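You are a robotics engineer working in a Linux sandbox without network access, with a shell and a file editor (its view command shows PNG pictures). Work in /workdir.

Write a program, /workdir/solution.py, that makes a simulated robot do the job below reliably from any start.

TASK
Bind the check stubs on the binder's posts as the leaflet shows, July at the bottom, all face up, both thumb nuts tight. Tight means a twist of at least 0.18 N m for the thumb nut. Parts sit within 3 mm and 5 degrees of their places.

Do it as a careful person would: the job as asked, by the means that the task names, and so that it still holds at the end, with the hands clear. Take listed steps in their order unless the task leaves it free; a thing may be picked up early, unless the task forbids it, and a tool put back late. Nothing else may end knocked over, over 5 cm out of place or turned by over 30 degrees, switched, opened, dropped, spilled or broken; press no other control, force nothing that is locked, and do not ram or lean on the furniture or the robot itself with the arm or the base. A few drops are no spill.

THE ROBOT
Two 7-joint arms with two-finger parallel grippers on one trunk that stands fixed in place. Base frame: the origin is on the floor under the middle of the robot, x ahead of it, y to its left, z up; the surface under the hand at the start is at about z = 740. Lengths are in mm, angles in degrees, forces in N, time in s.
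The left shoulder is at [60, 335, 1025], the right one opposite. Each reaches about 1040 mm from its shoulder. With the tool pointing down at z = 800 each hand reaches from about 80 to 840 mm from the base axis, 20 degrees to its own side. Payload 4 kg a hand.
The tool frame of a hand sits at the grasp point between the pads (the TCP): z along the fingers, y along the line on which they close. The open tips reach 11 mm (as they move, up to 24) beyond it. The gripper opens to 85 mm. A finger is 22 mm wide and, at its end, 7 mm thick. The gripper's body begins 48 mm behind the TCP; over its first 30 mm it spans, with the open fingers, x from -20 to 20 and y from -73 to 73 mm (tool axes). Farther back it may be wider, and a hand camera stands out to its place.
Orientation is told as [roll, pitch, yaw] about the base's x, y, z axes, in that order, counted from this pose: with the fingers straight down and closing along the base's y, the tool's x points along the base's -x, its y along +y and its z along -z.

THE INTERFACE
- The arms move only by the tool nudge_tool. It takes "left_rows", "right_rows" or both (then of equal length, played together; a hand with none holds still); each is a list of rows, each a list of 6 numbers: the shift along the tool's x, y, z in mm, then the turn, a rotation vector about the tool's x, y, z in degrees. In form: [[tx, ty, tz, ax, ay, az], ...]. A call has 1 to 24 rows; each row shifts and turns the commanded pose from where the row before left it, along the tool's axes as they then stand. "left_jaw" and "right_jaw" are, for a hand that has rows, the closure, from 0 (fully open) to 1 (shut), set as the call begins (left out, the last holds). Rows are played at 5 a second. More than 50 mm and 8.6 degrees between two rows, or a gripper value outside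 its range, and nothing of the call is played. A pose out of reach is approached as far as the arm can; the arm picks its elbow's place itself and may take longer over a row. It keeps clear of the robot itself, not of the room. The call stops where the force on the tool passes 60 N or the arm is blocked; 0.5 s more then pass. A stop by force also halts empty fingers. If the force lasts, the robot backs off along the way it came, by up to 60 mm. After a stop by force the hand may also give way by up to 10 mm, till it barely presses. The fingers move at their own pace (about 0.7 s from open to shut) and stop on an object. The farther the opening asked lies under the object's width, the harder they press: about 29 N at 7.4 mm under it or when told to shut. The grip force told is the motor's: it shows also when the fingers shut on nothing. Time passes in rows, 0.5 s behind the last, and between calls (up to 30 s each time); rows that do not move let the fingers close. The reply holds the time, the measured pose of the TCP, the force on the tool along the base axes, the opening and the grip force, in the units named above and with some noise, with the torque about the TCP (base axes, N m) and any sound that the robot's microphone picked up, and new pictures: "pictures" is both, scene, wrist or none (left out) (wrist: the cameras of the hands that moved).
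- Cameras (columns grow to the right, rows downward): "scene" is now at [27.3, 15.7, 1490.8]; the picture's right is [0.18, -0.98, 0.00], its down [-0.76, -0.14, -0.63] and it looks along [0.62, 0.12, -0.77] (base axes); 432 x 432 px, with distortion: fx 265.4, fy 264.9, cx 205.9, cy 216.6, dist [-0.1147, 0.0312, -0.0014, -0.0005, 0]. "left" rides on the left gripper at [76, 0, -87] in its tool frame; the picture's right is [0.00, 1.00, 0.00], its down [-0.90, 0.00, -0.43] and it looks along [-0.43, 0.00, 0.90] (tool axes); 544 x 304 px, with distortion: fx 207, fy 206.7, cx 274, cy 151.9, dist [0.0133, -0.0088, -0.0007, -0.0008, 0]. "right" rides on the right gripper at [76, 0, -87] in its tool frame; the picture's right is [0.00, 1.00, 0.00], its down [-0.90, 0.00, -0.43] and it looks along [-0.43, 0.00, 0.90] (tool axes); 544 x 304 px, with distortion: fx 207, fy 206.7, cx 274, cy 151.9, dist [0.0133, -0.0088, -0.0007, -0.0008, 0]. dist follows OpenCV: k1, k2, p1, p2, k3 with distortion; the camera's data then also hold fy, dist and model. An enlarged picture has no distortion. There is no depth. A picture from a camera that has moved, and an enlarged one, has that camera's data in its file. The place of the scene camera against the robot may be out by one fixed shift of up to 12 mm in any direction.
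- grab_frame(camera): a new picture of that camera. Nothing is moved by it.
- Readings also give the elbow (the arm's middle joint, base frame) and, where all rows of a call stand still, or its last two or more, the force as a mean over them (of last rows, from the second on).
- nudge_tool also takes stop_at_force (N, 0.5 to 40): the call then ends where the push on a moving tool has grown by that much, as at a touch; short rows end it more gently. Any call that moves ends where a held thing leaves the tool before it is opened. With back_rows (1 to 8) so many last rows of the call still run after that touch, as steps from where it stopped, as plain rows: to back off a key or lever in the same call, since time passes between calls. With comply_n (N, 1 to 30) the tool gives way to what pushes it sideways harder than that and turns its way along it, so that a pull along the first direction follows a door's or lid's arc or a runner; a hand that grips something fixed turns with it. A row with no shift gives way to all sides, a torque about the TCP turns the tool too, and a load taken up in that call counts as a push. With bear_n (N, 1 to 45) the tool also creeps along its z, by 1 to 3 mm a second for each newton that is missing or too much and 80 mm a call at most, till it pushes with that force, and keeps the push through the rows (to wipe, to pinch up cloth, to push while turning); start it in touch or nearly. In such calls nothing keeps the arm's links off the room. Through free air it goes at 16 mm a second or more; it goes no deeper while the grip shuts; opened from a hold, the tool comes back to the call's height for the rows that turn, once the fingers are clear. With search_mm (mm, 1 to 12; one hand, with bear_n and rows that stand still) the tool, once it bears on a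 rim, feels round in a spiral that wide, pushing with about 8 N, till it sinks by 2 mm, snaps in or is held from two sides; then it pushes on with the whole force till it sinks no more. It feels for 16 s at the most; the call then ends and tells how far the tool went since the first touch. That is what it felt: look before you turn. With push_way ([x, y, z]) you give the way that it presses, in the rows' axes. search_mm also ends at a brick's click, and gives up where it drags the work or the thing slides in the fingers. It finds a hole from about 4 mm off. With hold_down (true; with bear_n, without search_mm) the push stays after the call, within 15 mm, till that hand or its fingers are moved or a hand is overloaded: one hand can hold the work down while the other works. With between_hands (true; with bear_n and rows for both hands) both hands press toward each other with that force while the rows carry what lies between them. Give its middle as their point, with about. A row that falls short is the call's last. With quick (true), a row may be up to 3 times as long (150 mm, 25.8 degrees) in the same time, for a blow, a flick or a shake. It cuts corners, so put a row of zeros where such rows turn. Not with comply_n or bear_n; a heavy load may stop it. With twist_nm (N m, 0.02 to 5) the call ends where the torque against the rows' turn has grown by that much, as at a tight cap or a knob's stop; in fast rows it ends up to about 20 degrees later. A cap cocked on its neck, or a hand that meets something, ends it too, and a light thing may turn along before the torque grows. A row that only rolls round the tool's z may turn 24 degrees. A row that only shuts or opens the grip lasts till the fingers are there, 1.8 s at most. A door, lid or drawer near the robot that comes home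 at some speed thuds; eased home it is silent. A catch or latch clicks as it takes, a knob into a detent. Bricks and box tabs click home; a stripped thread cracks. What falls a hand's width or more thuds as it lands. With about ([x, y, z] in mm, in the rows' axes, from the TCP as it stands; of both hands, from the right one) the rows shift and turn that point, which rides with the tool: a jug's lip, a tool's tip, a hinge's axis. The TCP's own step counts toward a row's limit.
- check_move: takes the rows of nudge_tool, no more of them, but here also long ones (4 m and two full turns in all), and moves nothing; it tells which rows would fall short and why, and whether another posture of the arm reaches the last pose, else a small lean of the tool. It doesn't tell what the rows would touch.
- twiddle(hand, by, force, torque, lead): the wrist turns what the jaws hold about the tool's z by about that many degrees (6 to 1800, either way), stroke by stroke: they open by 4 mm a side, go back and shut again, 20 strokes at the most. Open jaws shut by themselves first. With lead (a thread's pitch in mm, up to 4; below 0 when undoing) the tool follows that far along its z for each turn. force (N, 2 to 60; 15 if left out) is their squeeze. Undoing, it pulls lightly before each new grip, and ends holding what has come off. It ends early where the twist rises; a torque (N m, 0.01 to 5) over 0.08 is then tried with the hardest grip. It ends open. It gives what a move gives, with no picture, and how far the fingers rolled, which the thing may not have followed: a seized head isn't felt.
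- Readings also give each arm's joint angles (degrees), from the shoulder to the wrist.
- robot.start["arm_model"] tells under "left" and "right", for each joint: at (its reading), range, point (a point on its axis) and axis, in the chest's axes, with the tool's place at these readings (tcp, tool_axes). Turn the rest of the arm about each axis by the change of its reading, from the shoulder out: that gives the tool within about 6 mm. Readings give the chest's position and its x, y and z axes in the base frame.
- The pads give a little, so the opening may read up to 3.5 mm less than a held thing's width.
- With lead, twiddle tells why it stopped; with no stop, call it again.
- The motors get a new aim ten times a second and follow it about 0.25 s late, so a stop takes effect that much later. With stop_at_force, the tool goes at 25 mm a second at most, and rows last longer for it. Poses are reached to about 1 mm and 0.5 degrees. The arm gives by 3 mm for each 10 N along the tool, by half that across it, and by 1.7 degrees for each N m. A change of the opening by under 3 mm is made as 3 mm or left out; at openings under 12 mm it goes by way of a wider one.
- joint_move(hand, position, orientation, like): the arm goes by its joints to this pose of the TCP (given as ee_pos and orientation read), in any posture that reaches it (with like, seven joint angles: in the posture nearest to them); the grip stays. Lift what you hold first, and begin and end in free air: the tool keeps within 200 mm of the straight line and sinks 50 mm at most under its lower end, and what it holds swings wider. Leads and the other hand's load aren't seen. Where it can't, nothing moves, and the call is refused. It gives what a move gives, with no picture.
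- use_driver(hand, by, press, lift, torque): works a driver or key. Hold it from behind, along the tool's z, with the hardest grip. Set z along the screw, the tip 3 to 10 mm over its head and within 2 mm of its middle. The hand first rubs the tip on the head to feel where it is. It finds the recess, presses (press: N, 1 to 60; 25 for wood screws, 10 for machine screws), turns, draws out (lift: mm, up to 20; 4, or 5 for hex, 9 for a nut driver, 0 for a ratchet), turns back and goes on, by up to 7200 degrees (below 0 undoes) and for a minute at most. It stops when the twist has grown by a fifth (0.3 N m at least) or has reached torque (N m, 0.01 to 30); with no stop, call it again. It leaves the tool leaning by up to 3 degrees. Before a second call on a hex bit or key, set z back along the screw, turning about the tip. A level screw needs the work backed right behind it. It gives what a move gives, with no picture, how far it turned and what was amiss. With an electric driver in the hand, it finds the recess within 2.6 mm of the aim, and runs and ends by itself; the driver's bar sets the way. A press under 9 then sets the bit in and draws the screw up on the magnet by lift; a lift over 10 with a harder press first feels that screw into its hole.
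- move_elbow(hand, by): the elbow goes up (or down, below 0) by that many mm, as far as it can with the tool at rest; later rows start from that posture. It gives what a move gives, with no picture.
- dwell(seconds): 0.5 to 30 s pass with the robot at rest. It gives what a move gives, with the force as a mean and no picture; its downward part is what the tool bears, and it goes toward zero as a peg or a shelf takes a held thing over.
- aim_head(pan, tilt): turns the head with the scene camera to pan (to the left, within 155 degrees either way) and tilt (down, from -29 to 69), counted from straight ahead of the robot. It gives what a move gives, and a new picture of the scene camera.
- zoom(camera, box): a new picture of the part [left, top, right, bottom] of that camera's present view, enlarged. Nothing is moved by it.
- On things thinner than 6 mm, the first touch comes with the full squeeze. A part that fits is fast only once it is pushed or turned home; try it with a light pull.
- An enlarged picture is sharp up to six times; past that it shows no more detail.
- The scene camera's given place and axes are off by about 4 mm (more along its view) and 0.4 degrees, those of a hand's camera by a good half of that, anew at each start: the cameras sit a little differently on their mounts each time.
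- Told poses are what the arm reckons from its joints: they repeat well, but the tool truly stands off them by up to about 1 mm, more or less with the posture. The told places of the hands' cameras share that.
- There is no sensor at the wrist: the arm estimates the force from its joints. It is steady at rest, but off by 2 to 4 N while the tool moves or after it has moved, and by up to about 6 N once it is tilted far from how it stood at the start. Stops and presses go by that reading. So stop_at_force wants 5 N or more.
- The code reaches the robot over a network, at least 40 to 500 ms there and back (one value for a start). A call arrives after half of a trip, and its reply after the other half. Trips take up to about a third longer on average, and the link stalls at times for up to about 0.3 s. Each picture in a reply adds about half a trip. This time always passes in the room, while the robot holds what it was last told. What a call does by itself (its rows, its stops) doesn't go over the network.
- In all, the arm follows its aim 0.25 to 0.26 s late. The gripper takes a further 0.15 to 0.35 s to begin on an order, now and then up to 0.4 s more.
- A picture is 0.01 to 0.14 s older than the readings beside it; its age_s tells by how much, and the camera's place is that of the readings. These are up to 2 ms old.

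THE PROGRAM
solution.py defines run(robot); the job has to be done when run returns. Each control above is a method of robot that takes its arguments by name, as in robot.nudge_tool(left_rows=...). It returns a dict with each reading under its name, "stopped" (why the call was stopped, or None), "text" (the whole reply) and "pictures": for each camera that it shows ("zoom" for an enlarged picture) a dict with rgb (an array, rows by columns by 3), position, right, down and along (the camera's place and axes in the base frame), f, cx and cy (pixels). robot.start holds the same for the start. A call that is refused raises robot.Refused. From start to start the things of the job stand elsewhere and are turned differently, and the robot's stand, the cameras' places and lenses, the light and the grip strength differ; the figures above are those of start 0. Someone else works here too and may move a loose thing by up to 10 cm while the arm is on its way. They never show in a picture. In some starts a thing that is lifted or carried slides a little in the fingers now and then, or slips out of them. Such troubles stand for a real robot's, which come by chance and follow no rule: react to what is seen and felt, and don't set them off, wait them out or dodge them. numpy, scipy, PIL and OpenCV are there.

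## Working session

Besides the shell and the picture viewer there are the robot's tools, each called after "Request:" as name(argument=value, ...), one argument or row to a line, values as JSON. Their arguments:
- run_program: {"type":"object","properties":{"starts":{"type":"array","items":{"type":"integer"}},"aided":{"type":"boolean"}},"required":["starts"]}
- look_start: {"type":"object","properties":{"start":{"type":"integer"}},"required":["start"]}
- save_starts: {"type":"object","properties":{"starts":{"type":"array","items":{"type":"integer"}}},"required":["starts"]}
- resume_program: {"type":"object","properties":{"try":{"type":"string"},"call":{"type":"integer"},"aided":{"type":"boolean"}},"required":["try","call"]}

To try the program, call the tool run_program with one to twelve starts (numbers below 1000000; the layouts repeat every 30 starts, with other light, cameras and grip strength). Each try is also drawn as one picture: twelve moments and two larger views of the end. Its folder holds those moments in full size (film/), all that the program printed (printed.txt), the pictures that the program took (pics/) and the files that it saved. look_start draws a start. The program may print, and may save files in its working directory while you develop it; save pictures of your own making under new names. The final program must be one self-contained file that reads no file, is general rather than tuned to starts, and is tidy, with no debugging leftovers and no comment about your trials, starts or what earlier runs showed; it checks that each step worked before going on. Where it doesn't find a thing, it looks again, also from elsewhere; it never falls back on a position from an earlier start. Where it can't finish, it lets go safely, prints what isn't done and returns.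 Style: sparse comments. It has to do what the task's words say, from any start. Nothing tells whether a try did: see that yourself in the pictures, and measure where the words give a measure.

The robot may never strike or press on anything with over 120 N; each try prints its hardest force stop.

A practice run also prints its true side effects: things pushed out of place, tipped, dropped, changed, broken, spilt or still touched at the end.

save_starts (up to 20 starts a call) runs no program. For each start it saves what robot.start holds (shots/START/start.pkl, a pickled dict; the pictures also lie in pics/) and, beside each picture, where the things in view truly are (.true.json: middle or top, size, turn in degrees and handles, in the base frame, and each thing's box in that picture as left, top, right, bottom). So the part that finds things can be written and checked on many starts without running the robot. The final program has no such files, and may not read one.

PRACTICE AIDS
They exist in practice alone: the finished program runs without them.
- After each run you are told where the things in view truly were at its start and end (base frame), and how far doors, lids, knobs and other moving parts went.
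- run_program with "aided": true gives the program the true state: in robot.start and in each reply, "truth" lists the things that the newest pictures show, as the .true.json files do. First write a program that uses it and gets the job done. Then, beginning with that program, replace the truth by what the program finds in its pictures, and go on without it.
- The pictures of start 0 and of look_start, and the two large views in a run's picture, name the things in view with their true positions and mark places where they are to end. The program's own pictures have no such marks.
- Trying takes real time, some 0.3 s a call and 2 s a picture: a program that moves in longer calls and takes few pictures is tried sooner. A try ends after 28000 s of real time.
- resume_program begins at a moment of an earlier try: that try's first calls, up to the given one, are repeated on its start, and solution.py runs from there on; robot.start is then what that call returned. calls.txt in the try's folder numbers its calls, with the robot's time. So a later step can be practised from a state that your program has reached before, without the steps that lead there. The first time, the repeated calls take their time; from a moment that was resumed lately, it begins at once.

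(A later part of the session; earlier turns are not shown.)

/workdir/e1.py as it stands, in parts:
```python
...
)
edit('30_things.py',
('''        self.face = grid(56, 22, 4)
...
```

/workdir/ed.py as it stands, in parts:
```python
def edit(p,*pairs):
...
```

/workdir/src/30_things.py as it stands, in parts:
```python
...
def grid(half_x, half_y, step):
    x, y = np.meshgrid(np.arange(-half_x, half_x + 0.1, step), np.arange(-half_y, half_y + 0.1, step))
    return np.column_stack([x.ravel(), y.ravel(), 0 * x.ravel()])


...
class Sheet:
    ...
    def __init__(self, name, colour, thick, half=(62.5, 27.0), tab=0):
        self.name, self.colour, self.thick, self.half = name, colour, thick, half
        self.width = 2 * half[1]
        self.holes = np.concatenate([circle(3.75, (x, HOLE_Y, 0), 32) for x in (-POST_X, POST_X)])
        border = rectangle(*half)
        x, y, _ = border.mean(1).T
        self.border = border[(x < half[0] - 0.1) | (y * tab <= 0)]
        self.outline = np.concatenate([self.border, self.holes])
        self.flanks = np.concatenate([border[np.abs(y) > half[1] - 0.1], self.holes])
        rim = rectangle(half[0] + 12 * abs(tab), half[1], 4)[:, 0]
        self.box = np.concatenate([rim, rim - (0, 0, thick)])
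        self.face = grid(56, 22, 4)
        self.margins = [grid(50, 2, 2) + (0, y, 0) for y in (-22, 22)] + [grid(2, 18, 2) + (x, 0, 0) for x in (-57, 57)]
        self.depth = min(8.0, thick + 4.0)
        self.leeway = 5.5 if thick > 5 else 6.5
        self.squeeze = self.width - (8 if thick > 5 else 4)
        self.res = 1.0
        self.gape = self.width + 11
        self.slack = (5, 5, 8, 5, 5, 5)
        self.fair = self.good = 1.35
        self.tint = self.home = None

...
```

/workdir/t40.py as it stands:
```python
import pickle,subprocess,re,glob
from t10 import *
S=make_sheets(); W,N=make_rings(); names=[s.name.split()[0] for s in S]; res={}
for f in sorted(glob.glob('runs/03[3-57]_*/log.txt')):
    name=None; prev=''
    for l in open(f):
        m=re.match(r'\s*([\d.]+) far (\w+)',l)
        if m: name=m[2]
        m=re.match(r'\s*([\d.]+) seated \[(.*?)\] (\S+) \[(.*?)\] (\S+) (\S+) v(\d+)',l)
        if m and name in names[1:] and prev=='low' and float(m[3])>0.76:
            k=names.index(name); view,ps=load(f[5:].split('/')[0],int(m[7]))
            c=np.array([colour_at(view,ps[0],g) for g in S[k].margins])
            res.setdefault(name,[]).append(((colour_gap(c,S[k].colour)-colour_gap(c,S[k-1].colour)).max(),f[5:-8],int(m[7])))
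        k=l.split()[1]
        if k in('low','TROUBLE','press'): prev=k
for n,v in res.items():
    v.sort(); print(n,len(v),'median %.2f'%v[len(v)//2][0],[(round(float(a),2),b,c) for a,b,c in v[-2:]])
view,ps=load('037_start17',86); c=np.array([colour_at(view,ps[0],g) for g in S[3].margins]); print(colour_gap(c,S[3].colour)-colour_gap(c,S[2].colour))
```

```bash
cd /workdir && sed -n 381,860p src/50_job.py
```

```text
            if len(y):
                height = z[y < y.min() + 10].max() - 6
                tool = hand.leaned(frame @ level(0, y.min() - 15, height, spin) @ DOWN) @ shift(z=-tip_reach(0.0))
                cost = hindrance(clutter(apply(tool, fingertips(0.0)))) * np.clip((TABLE + 28 - height) / 14, 0, 1)
                yield cost + abs(aside) / 150 + max(0, abs(hand.winding(tool) - 175) - 160), tool, [frame[:3, 1]], 10.0

    def slide(self, hand, part, pose, grip):
        """Slides a part to where the jaws have room for it."""
        self.travel(hand, hand.raised(hand.aim, CRUISE + 30))
        clutter = self.clutter(hand.look(), part, pose)
        rim, body, tips = apply(pose, part.border[::3, 0]), hull(part.gape + 14), fingertips(part.gape + 6)
        grip, shut = shift(*pose[:2, 3] - grip[:2, 3]) @ grip, hull(0.0)

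        def cost(way):
            price, tool, step, _ = way
            swept = rim + np.linspace(0, 1, 30)[:, None, None] * step
            moved = shift(*step) @ grip
            return (price + min(3, self.crowding(moved, body) / 2) + hindrance(clutter(apply(moved, tips)))
                    + 12 * (clutter(swept).max(0) ** 2).mean()
                    + max(0, min(0, self.room(rim)) - self.room(swept.reshape(-1, 3)))
                    + 2 * max(self.crowding(shift(*share * step) @ tool, shut) for share in (0, 0.5, 1))
                    + sum(closeness(moved, then) + 2 * closeness(pose, then) * max(0, unit(step) @ along) ** 6
                          for then, along in self.tried)
                    + np.linalg.norm(step) / 150 + max(0, 300 - moved[0, 3]) / 10)

        ways = list(self.rubs(hand, part, pose))
        if isinstance(part, Sheet):
            ways += self.pushes(hand, part, pose, clutter)
        _, tool, step, gap = way = min(((price, tool, length * along, gap) for price, tool, alongs, gap in ways
                                        for along in alongs for length in (15, 25, 40, 55, 75, 100)), key=cost)
        note(self, "drag", pose, step, cost(way), tool, gap, self.is_clear(tool, 0.0), view=hand.look(), show=[(shift(*step) @ pose, part.border), (tool @ shift(z=24), rectangle(11, 7))])  # DBG
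        if self.is_clear(tool, 0.0):
            self.travel(hand, hand.raised(tool, CRUISE), 0.0)
            hand.move(shift(z=-2 if gap else -15) @ tool, speed=25, stop_at_force=5)
            short = hand.pose[2, 3] - tool[2, 3]
            if gap and short < 7:
                hand.move(hand.leaned(shift(*step + gap * unit(step)) @ hand.pose), speed=25, stop_at_force=10)
            elif not gap and abs(short) < 12:
                hand.move(hand.leaned(shift(*step) @ hand.aim), speed=25, bear_n=6)
            note(self, "slid", short, hand.pose, hand.read("force"), hand.readings["stopped"])  # DBG
        self.tried.append((pose, unit(step)))
        self.failures = 0
        self.spots[part][:0] = distinct([level(*pose[:3, 3] + 0.7 * step, yaw_of(pose)), pose])

    def grasp(self, hand, part, tool):
        """Feels down beside the part and shuts the jaws on it; returns how far the floor kept them short."""
        longer = tip_reach(part.width) - tip_reach(part.gape)
        doubt = 0.0 if isinstance(part, Sheet) else 3.0
        if hand.move(hand.leaned(backed(part, tool, part.depth + 8)), speed=60, stop_at_force=12):
            raise Trouble(f"the way to the {part.name} is blocked")
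        hand.move(shift(z=-longer - 1.5 - doubt) @ tool, speed=12, stop_at_force=6)
        short = hand.pose[2, 3] + longer - tool[2, 3]
        note(self, "down", short, hand.read("force"), hand.readings["stopped"])  # DBG
        if short > part.leeway:
            raise Trouble(f"the way to the {part.name} is blocked")
        clearance = 0.3 if part.thick > 3 else -0.7 - 5 * abs(tool[2, 1])
        hand.move(shift(z=max(-doubt, short + clearance)) @ tool, speed=25)
        hand.set_jaws(part.squeeze)
        note(self, "shut", hand.read("opening"), hand.read("gripper_force"), hand.read("force"))  # DBG
        if not hand.holds(part):
            raise Trouble(f"no grip on the {part.name}")
        return short

    def fetch(self, part):
        """Finds a part and lifts it; returns the hand, how good its grip is and whether the part is face up."""
        sheet = isinstance(part, Sheet)
        for guess in self.guesses(part):
            hand = self.nearest(guess)
            pose, tool = self.inspect(hand, part, guess) or (None, None)
            if tool is None:
                continue
            if self.failures >= 2 or not self.is_clear(tool, part.gape) or sheet and abs(pose[2, 1]) > 0.6:
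                self.slide(hand, part, upper_side(part, pose), tool)
                raise Trouble(f"there was no room to take the {part.name}")
            if sheet and part.home is not None and apart(part.home, pose) < 12 and part not in self.lifted:
                part.home = level(*pose[:2, 3], BAR_TOP, yaw_of(pose))
            self.lifted.add(part)
            self.spots[part].insert(0, upper_side(part, pose) if sheet else level(*pose[:3, 3]))
            self.bad_grips.append(tool)
            self.failures += 1
            short = self.grasp(hand, part, tool)
            hand.hold = inv(hand.pose) @ upper_side(part, pose)
            if hand.move(hand.leaned(shift(z=20) @ hand.aim), speed=60) or not hand.holds(part):
                raise Trouble(f"the {part.name} slipped out")
            self.spots[part].pop(0)
            self.bad_grips, self.tried, self.failures = [], [], 0
            return hand, self.judge(hand, part, pose, short), pose[2, 2] > 0
        raise Missing(f"the {part.name} is not to be seen")

    def judge(self, hand, part, pose, short):
        """How good a new grip is. A part that was leaning is readied for being laid down."""
        sheet = isinstance(part, Sheet)
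        if not sheet and tilt_of(pose) > ON_EDGE:
            # Laid down leaning, a ring that stood on its edge falls flat.
            hand.hold = shift(z=tip_reach(part.width) - 5) @ turn(y=-57) @ DOWN @ shift(z=part.thick / 2)
            return POOR
        if sheet and tilt_of(pose) > STEEP:
            lifted = shift(z=CRUISE + 20 - hand.load[2, 3]) @ hand.load
            stopped = hand.move(*(hand.leaned(place @ inv(hand.hold)) for place in (lifted, flatten(lifted, 90))), speed=100)
            if stopped:
                raise Trouble(stopped)
            return POOR
        pinched = short > 3 or abs(pose[2, 1]) > 0.07 or tilt_of(hand.hold) > 12
        askew = part.thick < 5 and pinched if sheet else tilt_of(pose) > 4
        return FAIR if askew or abs(inv(hand.hold)[0, 3]) > 22 else FIRM

    def turn_over(self, hand, part):
        """Passes the held part to the other hand, which takes it from behind; returns that hand."""
        sheet = isinstance(part, Sheet)
        other = self.hands[hand is self.hands[0]]
        grip = inv(hand.hold)
        self.travel(hand, hand.upright(*MEETING[:3, 3] + (0, 120 * hand.side, 0), 180 + 30))
        if hand.move(MEETING @ turn(x=-90 * hand.side) @ turn(z=180 - yaw_of(grip)) @ grip) or not hand.holds(part):
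            raise Trouble(f"the {part.name} slipped out")
        back = other_side(part, hand.load)
        aside, depth = (np.copysign(30, grip[0, 3]), part.depth) if sheet else (0, 7)
        tools = [back @ level(aside, 0, -depth, spin) @ DOWN @ shift(z=-tip_reach(part.width))
                 for spin in ((0, 180) if sheet else (90 - yaw_of(grip), 270 - yaw_of(grip)))]
        tool = max(tools, key=lambda tool: tool[0 if sheet else 2, 0])
        if other.move(tool @ shift(z=-60), opening=part.width + 20) or other.move(tool, speed=25, stop_at_force=10):
            other.move(tool @ shift(z=-60))
            raise Trouble(f"the other hand does not get at the {part.name}")
        other.set_jaws(part.squeeze)
        note(self, "handed", other.read("opening"), other.read("force"), hand.read("opening"), hand.read("force"), view=View(self.robot.grab_frame(camera="scene")["pictures"]["scene"]))  # DBG
        giver, taker = (hand, other) if other.holds(part) else (other, hand)
        giver.set_jaws(part.width + 20)
        giver.move(giver.aim @ shift(z=-60), giver.rest)
        other.hold = inv(other.pose) @ back
        taker.move(taker.upright(*MEETING[:3, 3] + (0, 120 * taker.side, 0), 180 + 30))
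        if not other.holds(part):
            raise Trouble(f"the other hand did not get the {part.name}")
        return other

    def set_down(self, hand, part):
        """Lays the held part down: a ring between free bars, a sheet on them or, if need be, on a bundle."""
        sheet = isinstance(part, Sheet)
        places = []
        for other in self.sheets:
            free = other is part or other in self.done
            if other.home is not None and (free or sheet and min(part.thick, other.thick) > 5):
                height = part.thick + (other.thick * (not free) if sheet else -8)
                places += [shift(-6 * free) @ other.home @ level(0, 0, height, spin)
                           for spin in range(0, 360, 180 if sheet else 15)]
        grip = inv(hand.hold)

        def cost(place):
            tool = place @ grip
            return (apart(tool, hand.aim) + abs(hand.winding(tool) - hand.winding(hand.aim)) / 4
                    + 1000 * (not hand.reaches(tool) or abs(hand.winding(tool) - 175) > 160)
                    + 300 * self.crowding(tool, hull(part.gape)) + 40 * place[2, 3])

        place = min(places, key=cost)
        self.carry(hand, shift(z=30) @ place @ grip)
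        hand.move(hand.leaned(shift(z=0.5) @ place @ grip), speed=20, stop_at_force=8)
        hand.set_jaws(part.gape)
        self.spots[part].insert(0, place)
        note(self, "set down", place, hand.pose, hand.read("force"))  # DBG

    def let_go(self, part):
        """Frees the jaws and lifts them clear."""
        for hand in self.hands:
            if hand.holds(part) and hand.load[2, 3] > TABLE + 30:
                with suppress(Trouble):
                    self.set_down(hand, part)
            if apart(hand.aim, hand.rest) > 5:
                if hand.read("gripper_force") > 3 and hand.read("opening") > 3:
                    hand.set_jaws(part.gape)
                hand.move(hand.raised(hand.aim, CRUISE))
            if hand.stuck:
                self.unwind(hand)

    # Putting a part on the posts

    def sight_held(self, hand, part, reach):
        """Measures how the part sits in the jaws; returns how far its holes have moved in them."""
        if not hand.holds(part):
            raise Trouble(f"the {part.name} slipped out")
        sheet = isinstance(part, Sheet)
        last = hand.load
        view = hand.look(corners(last, part.half, reach + 2))
        fits = []
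        for sinks, pitches in (((0,), (0,)), ((-4, -2, 0, 2), (-12, -8, -5, -2.5, 0, 2.5, 5, 8, 12) if sheet else (0,))):
            poses = [last @ shift(z=sink) @ turn(y=pitch) for sink in sinks for pitch in pitches]
            pose, _ = best_match(view, poses, part.flanks, (reach, 3) if sheet else reach, part.res / 2)
            fits.append(fit([(view, part.flanks)], pose, (3, 3, 3, 0, 3, 2) if sheet else (3, 3, 3, 2, 2, 0),
                            (3, 1.5, 0.8, 0.5, 0.3, 0.3)))
            if fits[0][1] > 0.8:
                break
        pose, quality = max(fits, key=second)
        note(self, "held", untwist(inv(last) @ pose), [q for _, q in fits], view=view, show=[(pose, part.flanks)])  # DBG
        if quality < 0.55:
            raise Trouble(f"the {part.name} sits badly in the jaws")
        hand.hold = inv(hand.pose) @ flatten(pose, 2.0 if sheet else 4.0)
        return np.abs(apply(hand.load, part.holes[:, 0]) - apply(last, part.holes[:, 0])).max()

    def seat(self, hand, part, post):
        """The part's pose on the binder, with its underside level with the posts' tips."""
        if isinstance(part, Sheet):
            return shift(0, -HOLE_Y, part.thick)

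        def cost(seat):
            tool = self.binder @ seat @ inv(hand.hold)
            winding = hand.winding(tool)
            return (tilt_of(inv(tool) @ hand.leaned(tool)) + abs(winding - hand.winding(hand.aim)) / 100
                    + max(0, abs(winding - 175) - 155))

        return min((level(post, 0, part.thick, spin) for spin in range(0, 360, 10)), key=cost)

    def deliver(self, hand, part, post):
        """Threads the held part on its post or posts, lowers it and lets go."""
        sheet = isinstance(part, Sheet)
        seat = self.seat(hand, part, post)

        def tool(lift, aside=(0, 0, 0)):
            place = self.binder @ shift(*aside) @ shift(z=lift) @ seat
            return hand.leaned(place @ inv(hand.hold), place @ shift(z=-part.thick))

        def sight_posts():
            self.carry(hand, shift(*self.binder[:3, 1] * -45 * sheet) @ tool(32) @ shift(-35))
            return self.sight_posts(hand) if sheet else self.sight_posts(hand, (post,))

        for _ in range(3):
            self.confirm_binder(sight_posts)
            self.sight_held(hand, part, 9)
            hand.move(tool(15), tool(5), speed=80)
            self.sight_held(hand, part, 4)
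            holes = part.holes[:, 0]
            miss = np.abs(apply(hand.load, holes) - apply(self.binder @ seat, holes))[:, :2].max()
            note(self, "miss", miss)  # DBG
            if miss > 1.0:
                hand.move(tool(3), speed=25)
            hand.move(tool(-5), speed=10, stop_at_force=7)
            moved = self.sight_held(hand, part, 4)
            depth = POST_TOP + part.thick - hand.load[2, 3]
            note(self, "enter", moved, depth, untwist(inv(self.binder @ seat) @ hand.load), hand.read("force"))  # DBG
            if moved < 2.0 and depth > 2.5:
                break
            hand.move(tool(12), speed=50)
        else:
            raise Trouble(f"the {part.name} does not go on")
        if part in self.nuts:
            hand.move(tool(-11), speed=6, stop_at_force=6)
        else:
            self.lower(hand, part, tool)
        note(self, "low", hand.load[2, 3] - self.stack.level_of(part), hand.read("force"), hand.read("opening"), hand.readings["stopped"])  # DBG
        hand.set_jaws(part.gape)

    def lower(self, hand, part, tool):
        """Lowers a threaded part to just over the stack, jiggling it where it catches under the thread."""
        low = self.stack.height - POST_TOP + 1 + max(0, part.depth - part.thick)
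        for aside in JIGGLES:
            lift = hand.load[2, 3] - part.thick - POST_TOP
            if lift < low + 3 or not hand.holds(part):
                return
            if any(aside):
                note(self, "caught", lift, aside, untwist(inv(tool(lift)) @ hand.pose))  # DBG
                hand.move(tool(min(lift + 3, -4), aside), speed=25)
            hand.move(tool(low, aside), speed=25, stop_at_force=8)

    def lies_right(self, hand, part, post, enough):
        """Whether the part is seen where it belongs."""
        sheet = isinstance(part, Sheet)
        if sheet:
            place = self.face() @ shift(z=part.thick)
            self.travel(hand, self.overhead(hand, place, CRUISE) @ shift(-15), part.gape)
        else:
            place = self.binder @ shift(post, 0, self.stack.level_of(part) - POST_TOP)
            self.travel(hand, hand.upright(*place[:2, 3], CRUISE, hand.winding(hand.aim)), part.gape)
        view = hand.look(corners(place, part.half, 12))
        slack = (2, 2, 2, 0, 0, 2) if sheet else (2, 2, 0, 0, 0, 0)
        pose, quality = fit([(view, part.border)], place, slack, (1.5, 1, 0.6, 0.5) if sheet else (3, 2, 1, 0.6))
        off = np.abs(untwist(inv(place) @ pose))
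        colour = colour_at(view, pose, part.face)  # DBG
        note(self, "seated", off, quality, colour, colour_gap(colour, part.colour), colour_gap(colour, self.stack.top.colour), view=view, show=[(pose, part.border)])  # DBG
        colours = np.array([colour_at(view, pose, margin) for margin in part.margins])
        covered = self.stack.top is Base or (colour_gap(colours, part.colour) < colour_gap(colours, self.stack.top.colour)).all()
        return covered and quality > enough and (off < (2.5, 2.5, 3.5, 1, 1, 2.5)).all()

    def is_seated(self, hand, part, post, enough=0.76):
        """Checks the part's place, allowing for a binder that has moved."""
        def sight():
            if post is not None:
                return self.sight_binder(hand)
            self.travel(hand, self.overhead(hand, self.face(), CRUISE) @ shift(-15))
            return self.sight_posts(hand)

        if self.lies_right(hand, part, post, enough):
            return True
        last = self.binder
        with suppress(Missing):
            self.confirm_binder(sight, self.stack.plus(part, post))
        return np.abs(untwist(inv(last) @ self.binder)).max() > 0.7 and self.lies_right(hand, part, post, enough)

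    def press(self, hand, part, post):
        """Pushes a part that hangs on the posts down with the fingertips; returns whether they got down."""
        if isinstance(part, Sheet):
            opening, tool = 0.0, self.overhead(hand, self.binder @ shift(0, 2), POST_TOP)
        else:
            opening, tool = 10.0, hand.upright(*apply(self.binder, (post, 0, 0)), hand.winding(hand.aim))
        self.travel(hand, shift(z=45) @ tool, opening)
        depth = POST_TOP - self.stack.level_of(part) - tip_reach(opening) + 1
        hand.move(hand.leaned(shift(z=-depth) @ tool), speed=20, stop_at_force=10)
        left = apply(hand.pose, (0, 0, tip_reach(opening)))[2] - self.stack.level_of(part)
        note(self, "press", left, hand.read("force"))  # DBG
        hand.move(hand.raised(hand.aim, CRUISE))
        return left < 3

    def try_mounting(self, part, post):
        for needed in (FIRM, FIRM, FAIR, FAIR, FAIR):
            hand, grip, face_up = self.fetch(part)
            if grip >= needed and face_up:
                break
            self.set_down(self.turn_over(hand, part) if grip >= needed else hand, part)
        else:
            raise Trouble(f"no good grip on the {part.name}")
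        self.deliver(hand, part, post)
        if not self.is_seated(hand, part, post):
            if not (self.press(hand, part, post) and self.is_seated(hand, part, post, 0.55)):
                raise Trouble(f"the {part.name} is not in place")

    def mount(self, part, post=None):
        self.bad_grips, self.tried, self.failures, searches = [], [], 0, 0
        for _ in range(TRIES):
            try:
                self.try_mounting(part, post)
                break
            except Trouble as trouble:
                print(f"Trying again: {trouble}")
                note(self, "TROUBLE", truth=part, scene=True)  # DBG
                searches += isinstance(trouble, Missing)
                self.let_go(part)
                with suppress(Trouble):
                    if self.is_seated(self.nearest(self.binder), part, post):
                        break
                if searches == 2:
                    raise
        else:
            raise Trouble(f"the {part.name} could not be put on")
        self.done.append(part)
        self.stack = self.stack.plus(part, post)

    # The thumb nuts

    def sight_nut(self, hand, post):
        """Finds the binder anew and returns how high the nut's face is."""
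        nut = self.nuts[0]
        self.confirm_binder(lambda: self.sight_binder(hand))
        place = self.binder @ shift(post, 0, 4)
        sights = []
        for height, back in ((CRUISE, 35), (CRUISE - 10, 0)):
            self.travel(hand, hand.upright(*place[:2, 3], height, 165) @ shift(-back), nut.gape)
            view = hand.look(corners(place, nut.half, 10))
            sights.append((view, search(view, place, nut.outline, 8, 0.3)[0]))
        pose = level(*crossing(sights), yaw_of(place))
        pose, quality = fit([(view, nut.outline) for view, _ in sights], pose, (5, 5, 5, 0, 0, 0), (1.5, 1, 0.6, 0.4))
        note(self, "nut", untwist(inv(place) @ pose), pose[2, 3], quality, view=view, show=[(pose, nut.outline)])  # DBG
        if quality < 0.5 or apart(pose, place) > 4:
            raise Trouble("the thumb nut is not on its post")
        self.binder = shift(*(pose[:2, 3] - place[:2, 3])) @ self.binder
        return pose[2, 3]

    def stroke(self, hand, post, by, face):
        """Turns a nut while pressing the binder on the table; returns the twist and how far the jaws sank."""
        nut = self.nuts[0]
        wound = winding = hand.winding(hand.aim)
        while not 20 <= winding - by * hand.side <= 330:
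            winding += 45 * hand.side
        if winding != wound:
            hand.roll((wound - winding) * hand.side, 23.5)
        centre = apply(self.binder, (post, 0, 0))[:2]
        tool = hand.upright(*centre, face + 14, winding)
        for _ in range(4):
            if hand.move(tool):
                raise Trouble("the hand cannot get at the thumb nut")
            if apart(hand.pose, tool) < 0.9 and abs(hand.pose[2, 3] - tool[2, 3]) < 1.5:
                break
        hand.play([STILL] * 4, 0.0)
        if not hand.holds(nut):
            raise Trouble("no grip on the thumb nut")
        push, before = float(np.clip(0.38 * hand.read("gripper_force"), 6, 13)), hand.pose[2, 3]
        stopped = hand.roll(by, 23.5 if by > 60 else 7, bear_n=push)
        held, sunk = hand.read("moment")[2], before - hand.pose[2, 3]
        a = (hand.read("force")[2], hand.read("opening"), hand.read("gripper_force"))  # DBG
        hand.play([STILL] * 2, nut.gape + 1)
        hand.aim = hand.upright(*centre, hand.pose[2, 3] - push / 2, winding - by * hand.side)
        note(self, "stroke", by, face, held - hand.read("moment")[2], sunk, a, stopped)  # DBG
        return held - hand.read("moment")[2], sunk

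    def screw_down(self, hand, post):
        """Screws a nut on in ever shorter strokes; returns whether it has come to a firm stop."""
        left = 360 * max(0.0, self.sight_nut(hand, post) - NUT_DOWN)
        self.travel(hand, hand.upright(*apply(self.binder, (post, 0, 40)), 175 + 135 * hand.side))
        torque, signs = 0.0, int(post in self.tight)
        for _ in range(30):
            if signs or left < 700 and torque > 0.2:
                by = 8
            elif left < 150 or torque > 0.09:
                by = 27
            else:
                by = 90 if left < 550 else 270
            torque, sunk = self.stroke(hand, post, by, NUT_DOWN + np.clip(left / 360, 0, 6))
            left -= by
            if left < 700:
                signs += int(torque >= 0.25) + int(sunk > 1.2 + by / 100)
            if signs >= 2 and torque >= 0.25 or signs >= 4 and torque >= 0.21:
                return True
        return False

    def tighten(self, post):
        hand = self.nearest(self.binder @ shift(post))
        for _ in range(4):
            try:
                if self.screw_down(hand, post) and self.sight_nut(hand, post) < NUT_DOWN + 1.8:
                    self.tight.add(post)
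                    return
            except Trouble as trouble:
                print(f"Trying again: {trouble}")
                hand.set_jaws(self.nuts[0].gape)
            self.tight.discard(post)
        raise Trouble("a thumb nut does not get tight")

    # The whole

    def prepare(self):
        for hand in self.hands:
            hand.home()
        view = self.head_view()
        self.binder = seen = find_binder(view, self.leaflet, self.stack)
        for hand in self.hands:
            if not any(self.calibrate(hand, needed) for needed in (8, 8, 7, 6)):
                raise Trouble("the posts are not to be seen")
        if seen is not None and apart(seen, self.binder) < 28:
            self.scene_shift = shift(*(self.binder[:2, 3] - seen[:2, 3]))
            self.leaflet = self.scene_shift @ self.leaflet
        self.survey(self.shifted(view), True)
        note(self, "scene", self.scene_shift[:2, 3], truth=Base)  # DBG

    def run(self):
        self.prepare()
        for sheet in self.sheets:
            self.mount(sheet)
        self.survey(self.head_view(), True)
        for rings in (self.washers, self.nuts):
            for ring, post in zip(rings, POSTS):
                self.mount(ring, post)
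        for post in POSTS + POSTS[:1]:
            self.tighten(post)
        self.park()

    def give_up(self, reason):
        print(f"Stopped: {reason}")
        for part in self.sheets + self.washers + self.nuts:
            if part not in self.done:
                print(f"Not done: putting on the {part.name}")
        for _ in set(POSTS) - self.tight:
            print("Not done: tightening a thumb nut")
        with suppress(Trouble, self.robot.Refused):
            for part in self.sheets + self.washers + self.nuts:
                if any(hand.holds(part) for hand in self.hands) and part not in self.done:
                    self.let_go(part)
            if self.leaflet is not None:
                self.park()


def run(robot):
    job = Job(robot)
    try:
        job.run()
    except Exception as trouble:
        job.give_up(trouble)
```

```bash
cd /workdir && cat ed.py && python3 - <<'E'
from ed import edit
edit('30_things.py',("""        self.margins = [grid(50, 2, 2) + (0, y, 0) for y in (-22, 22)] + [grid(2, 18, 2) + (x, 0, 0) for x in (-57, 57)]
""","""        self.margins = [grid(50, 1, 2) + (0, k * (half[1] - 3.5), 0) for k in (-1, 1)]
        self.margins += [grid(2, 18, 2) + (x, 0, 0) for x in (-57, 57)]
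"""))
E
python3 build.py; python3 t40.py; cat inject.py; cat sh.py; cat rs.py
```

```text
def edit(p,*pairs):
    p='/workdir/src/'+p
    s=open(p).read()
    for a,b in pairs:
        if isinstance(a,tuple):
            i=s.index(a[0]); j=s.index(a[1],i) if a[1] else len(s); s=s[:i]+b+s[j:]
        else:
            assert a in s,(p,a); s=s.replace(a,b)
    open(p,'w').write(s)
August 19 median -0.86 [(-0.76, '033_start26', 36), (-0.68, '033_start31', 65)]
September 23 median -0.81 [(-0.58, '035_start9', 139), (-0.56, '037_start9', 95)]
October 16 median -0.96 [(-0.94, '035_start8', 190), (-0.91, '033_start23', 187)]
November 15 median -1.64 [(-1.47, '035_start9', 222), (-1.31, '033_start32', 98)]
December 14 median -0.55 [(-0.48, '037_start27', 285), (-0.36, '033_start27', 165)]
fourth 10 median -0.41 [(-0.36, '035_start9', 311), (-0.33, '037_start27', 432)]
cover 11 median -0.63 [(-0.54, '037_start27', 454), (-0.35, '033_start23', 238)]
third 10 median -0.48 [(-0.44, '037_start13', 129), (-0.38, '037_start9', 127)]
[ 0.37450122  0.34617163 -0.38950461 -0.44950362]
"""dev only: drop parts on purpose"""
import core, numpy as np, zlib, builtins
from core import *
def arm(robot,plan,tighten=False):
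    """plan(rng, part) -> list of mishaps"""
    rng=np.random.default_rng(zlib.crc32(repr(robot.start['left_ee_pos']).encode()+robot.start['pictures']['scene']['rgb'][:9].tobytes()))
    deliver,mount=Job.deliver,Job.mount
    st={'todo':[],'job':None}
    core.print=lambda *a: core.note(st['job'],'PRINT',*a)
    if not tighten: Job.tighten=lambda s,p:None
    core.TRIES=500
    def report(self,part,how):
        if st['did']: core.note(self,'RESULT',how,part.name[:6],st['did'],int(self.hands[0].readings['t']-st['t0']),'s',st['n'],'troubles')
        st['did']=None
    def my_print(*a):
        core.note(st['job'],'PRINT',*a); st['n']=st.get('n',0)+1
        if st['n']>24 and a[0].startswith('Trying'): raise Trouble('too many tries')
    core.print=my_print
    def my_mount(self,part,post=None):
        st.update(job=self,todo=list(plan(rng,part)),did=None,n=0,t0=self.hands[0].readings['t'])
        try:
            mount(self,part,post); report(self,part,'ok')
        except Trouble as t:
            st['did']=st['did'] or 'none'; report(self,part,'FAILED'); core.note(self,'GAVEUP',truth=part,scene=True); builtins.print('GAVE UP',part.name,t); st['n']=0
            raise
    def my_deliver(self,hand,part,post):
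        if not st['todo']: return deliver(self,hand,part,post)
        report(self,part,'ok')
        kind=st['did']=st['todo'].pop(0); st.update(n=-1,t0=self.hands[0].readings['t'])
        core.note(self,'INJECT',part.name,kind)
        if kind=='binder':
            a=rng.choice([0,3.14])+rng.uniform(-.4,.4); r=rng.uniform(20,70)
            self.binder=shift(r*np.cos(a),r*np.sin(a))@self.binder@turn(z=rng.uniform(-20,20))
            return deliver(self,hand,part,post)
        seat=self.seat(hand,part,post); sheet=isinstance(part,Sheet)
        tool=shift(z=32)@self.binder@seat@inv(hand.hold)
        goal=hand.leaned(shift(*self.binder[:3,1]*-45*sheet)@tool@shift(-35))
        def drop(rows=None):
            hand.play([STILL]*3 if rows is None else rows,part.width+7); hand.play([STILL]*3,part.squeeze)
        if kind=='flip':
            hand=self.turn_over(hand,part); self.set_down(hand,part)
        elif kind=='edge':
            hand.hold=hand.hold@shift(z=-7)@turn(z=-yaw_of(hand.hold))@turn(y=0)@shift(z=7)
            home=self.sheets[int(rng.integers(9))].home
            self.travel(hand,hand.upright(*home[:2,3],830,180))
            t=hand.upright(*home[:2,3],762,180)@turn(y=-68*rng.choice([1]))@shift(z=-18)
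            s=t if t[2,0]>0 else hand.upright(*home[:2,3],762,180)@turn(y=68)@shift(z=-18)
            hand.move(shift(z=40)@s); hand.move(s,speed=20,stop_at_force=6); drop()
        elif kind=='late':
            start=hand.aim; d=apart(goal,start); u=np.r_[unit(goal[:2,3]-start[:2,3]),0]
            stop=shift(*-u*min(d,rng.uniform(60,190)))@goal
            self.carry(hand,stop)
            drop(hand.rows([hand.leaned(shift(*u*min(110,apart(goal,stop)))@hand.aim)],200))
        elif kind=='way':
            start=hand.aim; share=rng.uniform(0.1,1.0)
            stop=shift(*(goal[:2,3]-start[:2,3])*(share-1))@goal
            if apart(stop,self.face())>BERTH: stop=shift(z=LOW-stop[2,3])@stop
            step=np.r_[unit(goal[:2,3]-start[:2,3]),0]*min(60,apart(goal,stop))
            self.carry(hand,stop)
            drop(hand.rows([hand.leaned(shift(*step)@hand.aim)],100))
        elif kind=='near':
            a=rng.uniform(0,6.28); r=rng.uniform(45,95)
            self.carry(hand,shift(*self.face()[:2,3]+r*np.array([np.cos(a),np.sin(a)])-goal[:2,3])@goal); drop()
        elif kind=='sight':
            self.carry(hand,goal); drop()
        elif kind=='beside':
            off=rng.choice([-1,1])*(37+part.half[1])
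            p=self.face()@shift(rng.uniform(-30,30),off)
            self.carry(hand,shift(*p[:2,3]-(tool@hand.hold)[:2,3],-20)@tool); drop()
        raise Trouble('injected')
    Job.deliver,Job.mount=my_deliver,my_mount
import sys,re,glob
d=f'/workdir/runs/{sys.argv[1]}'; t0,t1=float(sys.argv[2]),float(sys.argv[3]); t=0; out=[]
for l in open(d+'/log.txt'):
    m=re.match(r'\s*([\d.]+) (\S+) ?(.*)',l)
    if not m: continue
    if float(m[1])>0: t=float(m[1])
    if not t0<=t<=t1: continue
    k,r=m[2],m[3]; v=re.search(r' v0?(\d+)',l); v=v[1] if v else ''
    nums=lambda s:[float(x) for x in re.findall(r'-?\d+\.?\d*',s)]
    g=[nums(x) for x in re.findall(r'\[([^\[\]]*)\]',r)]
    P=lambda a:' '.join('%.0f'%x for x in a)
    if k=='far' and not g: out.append('f'+v+'-')
    elif k=='survey': out.append('S'+v)
    elif k=='near': out.append(f'n{v}['+(P(g[0]) if g else '')+']')
    elif k=='down': out.append('down%.1f'%nums(r)[0])
    elif k=='shut': out.append('shut%.1f'%nums(r)[0])
    elif k=='drag': out.append(f"{'PUSH' if '5.00 ' in r.split(']')[-1] else 'RUB'}{v}[{P(g[1][:2])}]"+('' if 'True' in r else 'notclear'))
    elif k=='slid': out.append('short%.1f'%nums(r)[0]+('STOP' if 'stopped' in r else ''))
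    elif k=='TROUBLE': out.append('T['+(P(g[0]) if g else '')+']\n%.0f'%t)
    elif k in('INJECT','RESULT'): out.append(k+' '+r.strip())
    elif k=='PRINT' and not re.search('blocked|no room|injected|no grip',r): out.append('"'+re.sub(r'Trying again: |the |third quarter |fourth quarter ','',r)[:40].strip()+'"')
    elif k in('handed','set','press','low','SHORT'): out.append(k)
print(' '.join(out))
import glob,sys,re
tot=bad=0
for f in sorted(glob.glob(f'/workdir/runs/{sys.argv[1]}_*/log.txt')):
    out=[]
    for l in open(f):
        m=re.match(r'\s*([\d.]+) RESULT (\w+) (\S+) +(\S+) (\d+) s (-?\d+)',l)
        if m:
            tot+=1; bad+=m[2]!='ok'
            if m[2]!='ok' or int(m[5])>230 or int(m[6])>2: out.append(f"{'' if m[2]=='ok' else 'FAILED '}{m[3][:4]} {m[4]} {float(m[1])-int(m[5]):.0f}-{float(m[1]):.0f} n{m[6]}")
    print(f.split('/')[3],'; '.join(out))
print(tot,'injections',bad,'failed')
```

```bash
cd /workdir && sed -i "s/'5.00 ' in r/'10.00 ' in r/" sh.py && cat stub_inject.py stub_plain.py && cp stub_inject.py solution.py
```

```text
import sys; sys.path.insert(0,'/workdir')
import core, inject
def plan(rng,part):
    n=1 if isinstance(part,core.Ring) or part.name[:4] in ('July','Augu') else 2
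    return [str(k) for k in rng.choice(['late','late','way','near'],n)]
def run(robot):
    inject.arm(robot,plan,tighten=False)
    core.run(robot)
import sys; sys.path.insert(0,'/workdir')
import core
def run(robot):
    job=core.Job(robot)
    import builtins
    def p(*a):
        builtins.print(*a); core.note(job,'PRINT',*a)
    core.print=p
    try:
        job.run()
    except (core.Trouble, robot.Refused) as trouble:
        job.give_up(trouble)
```

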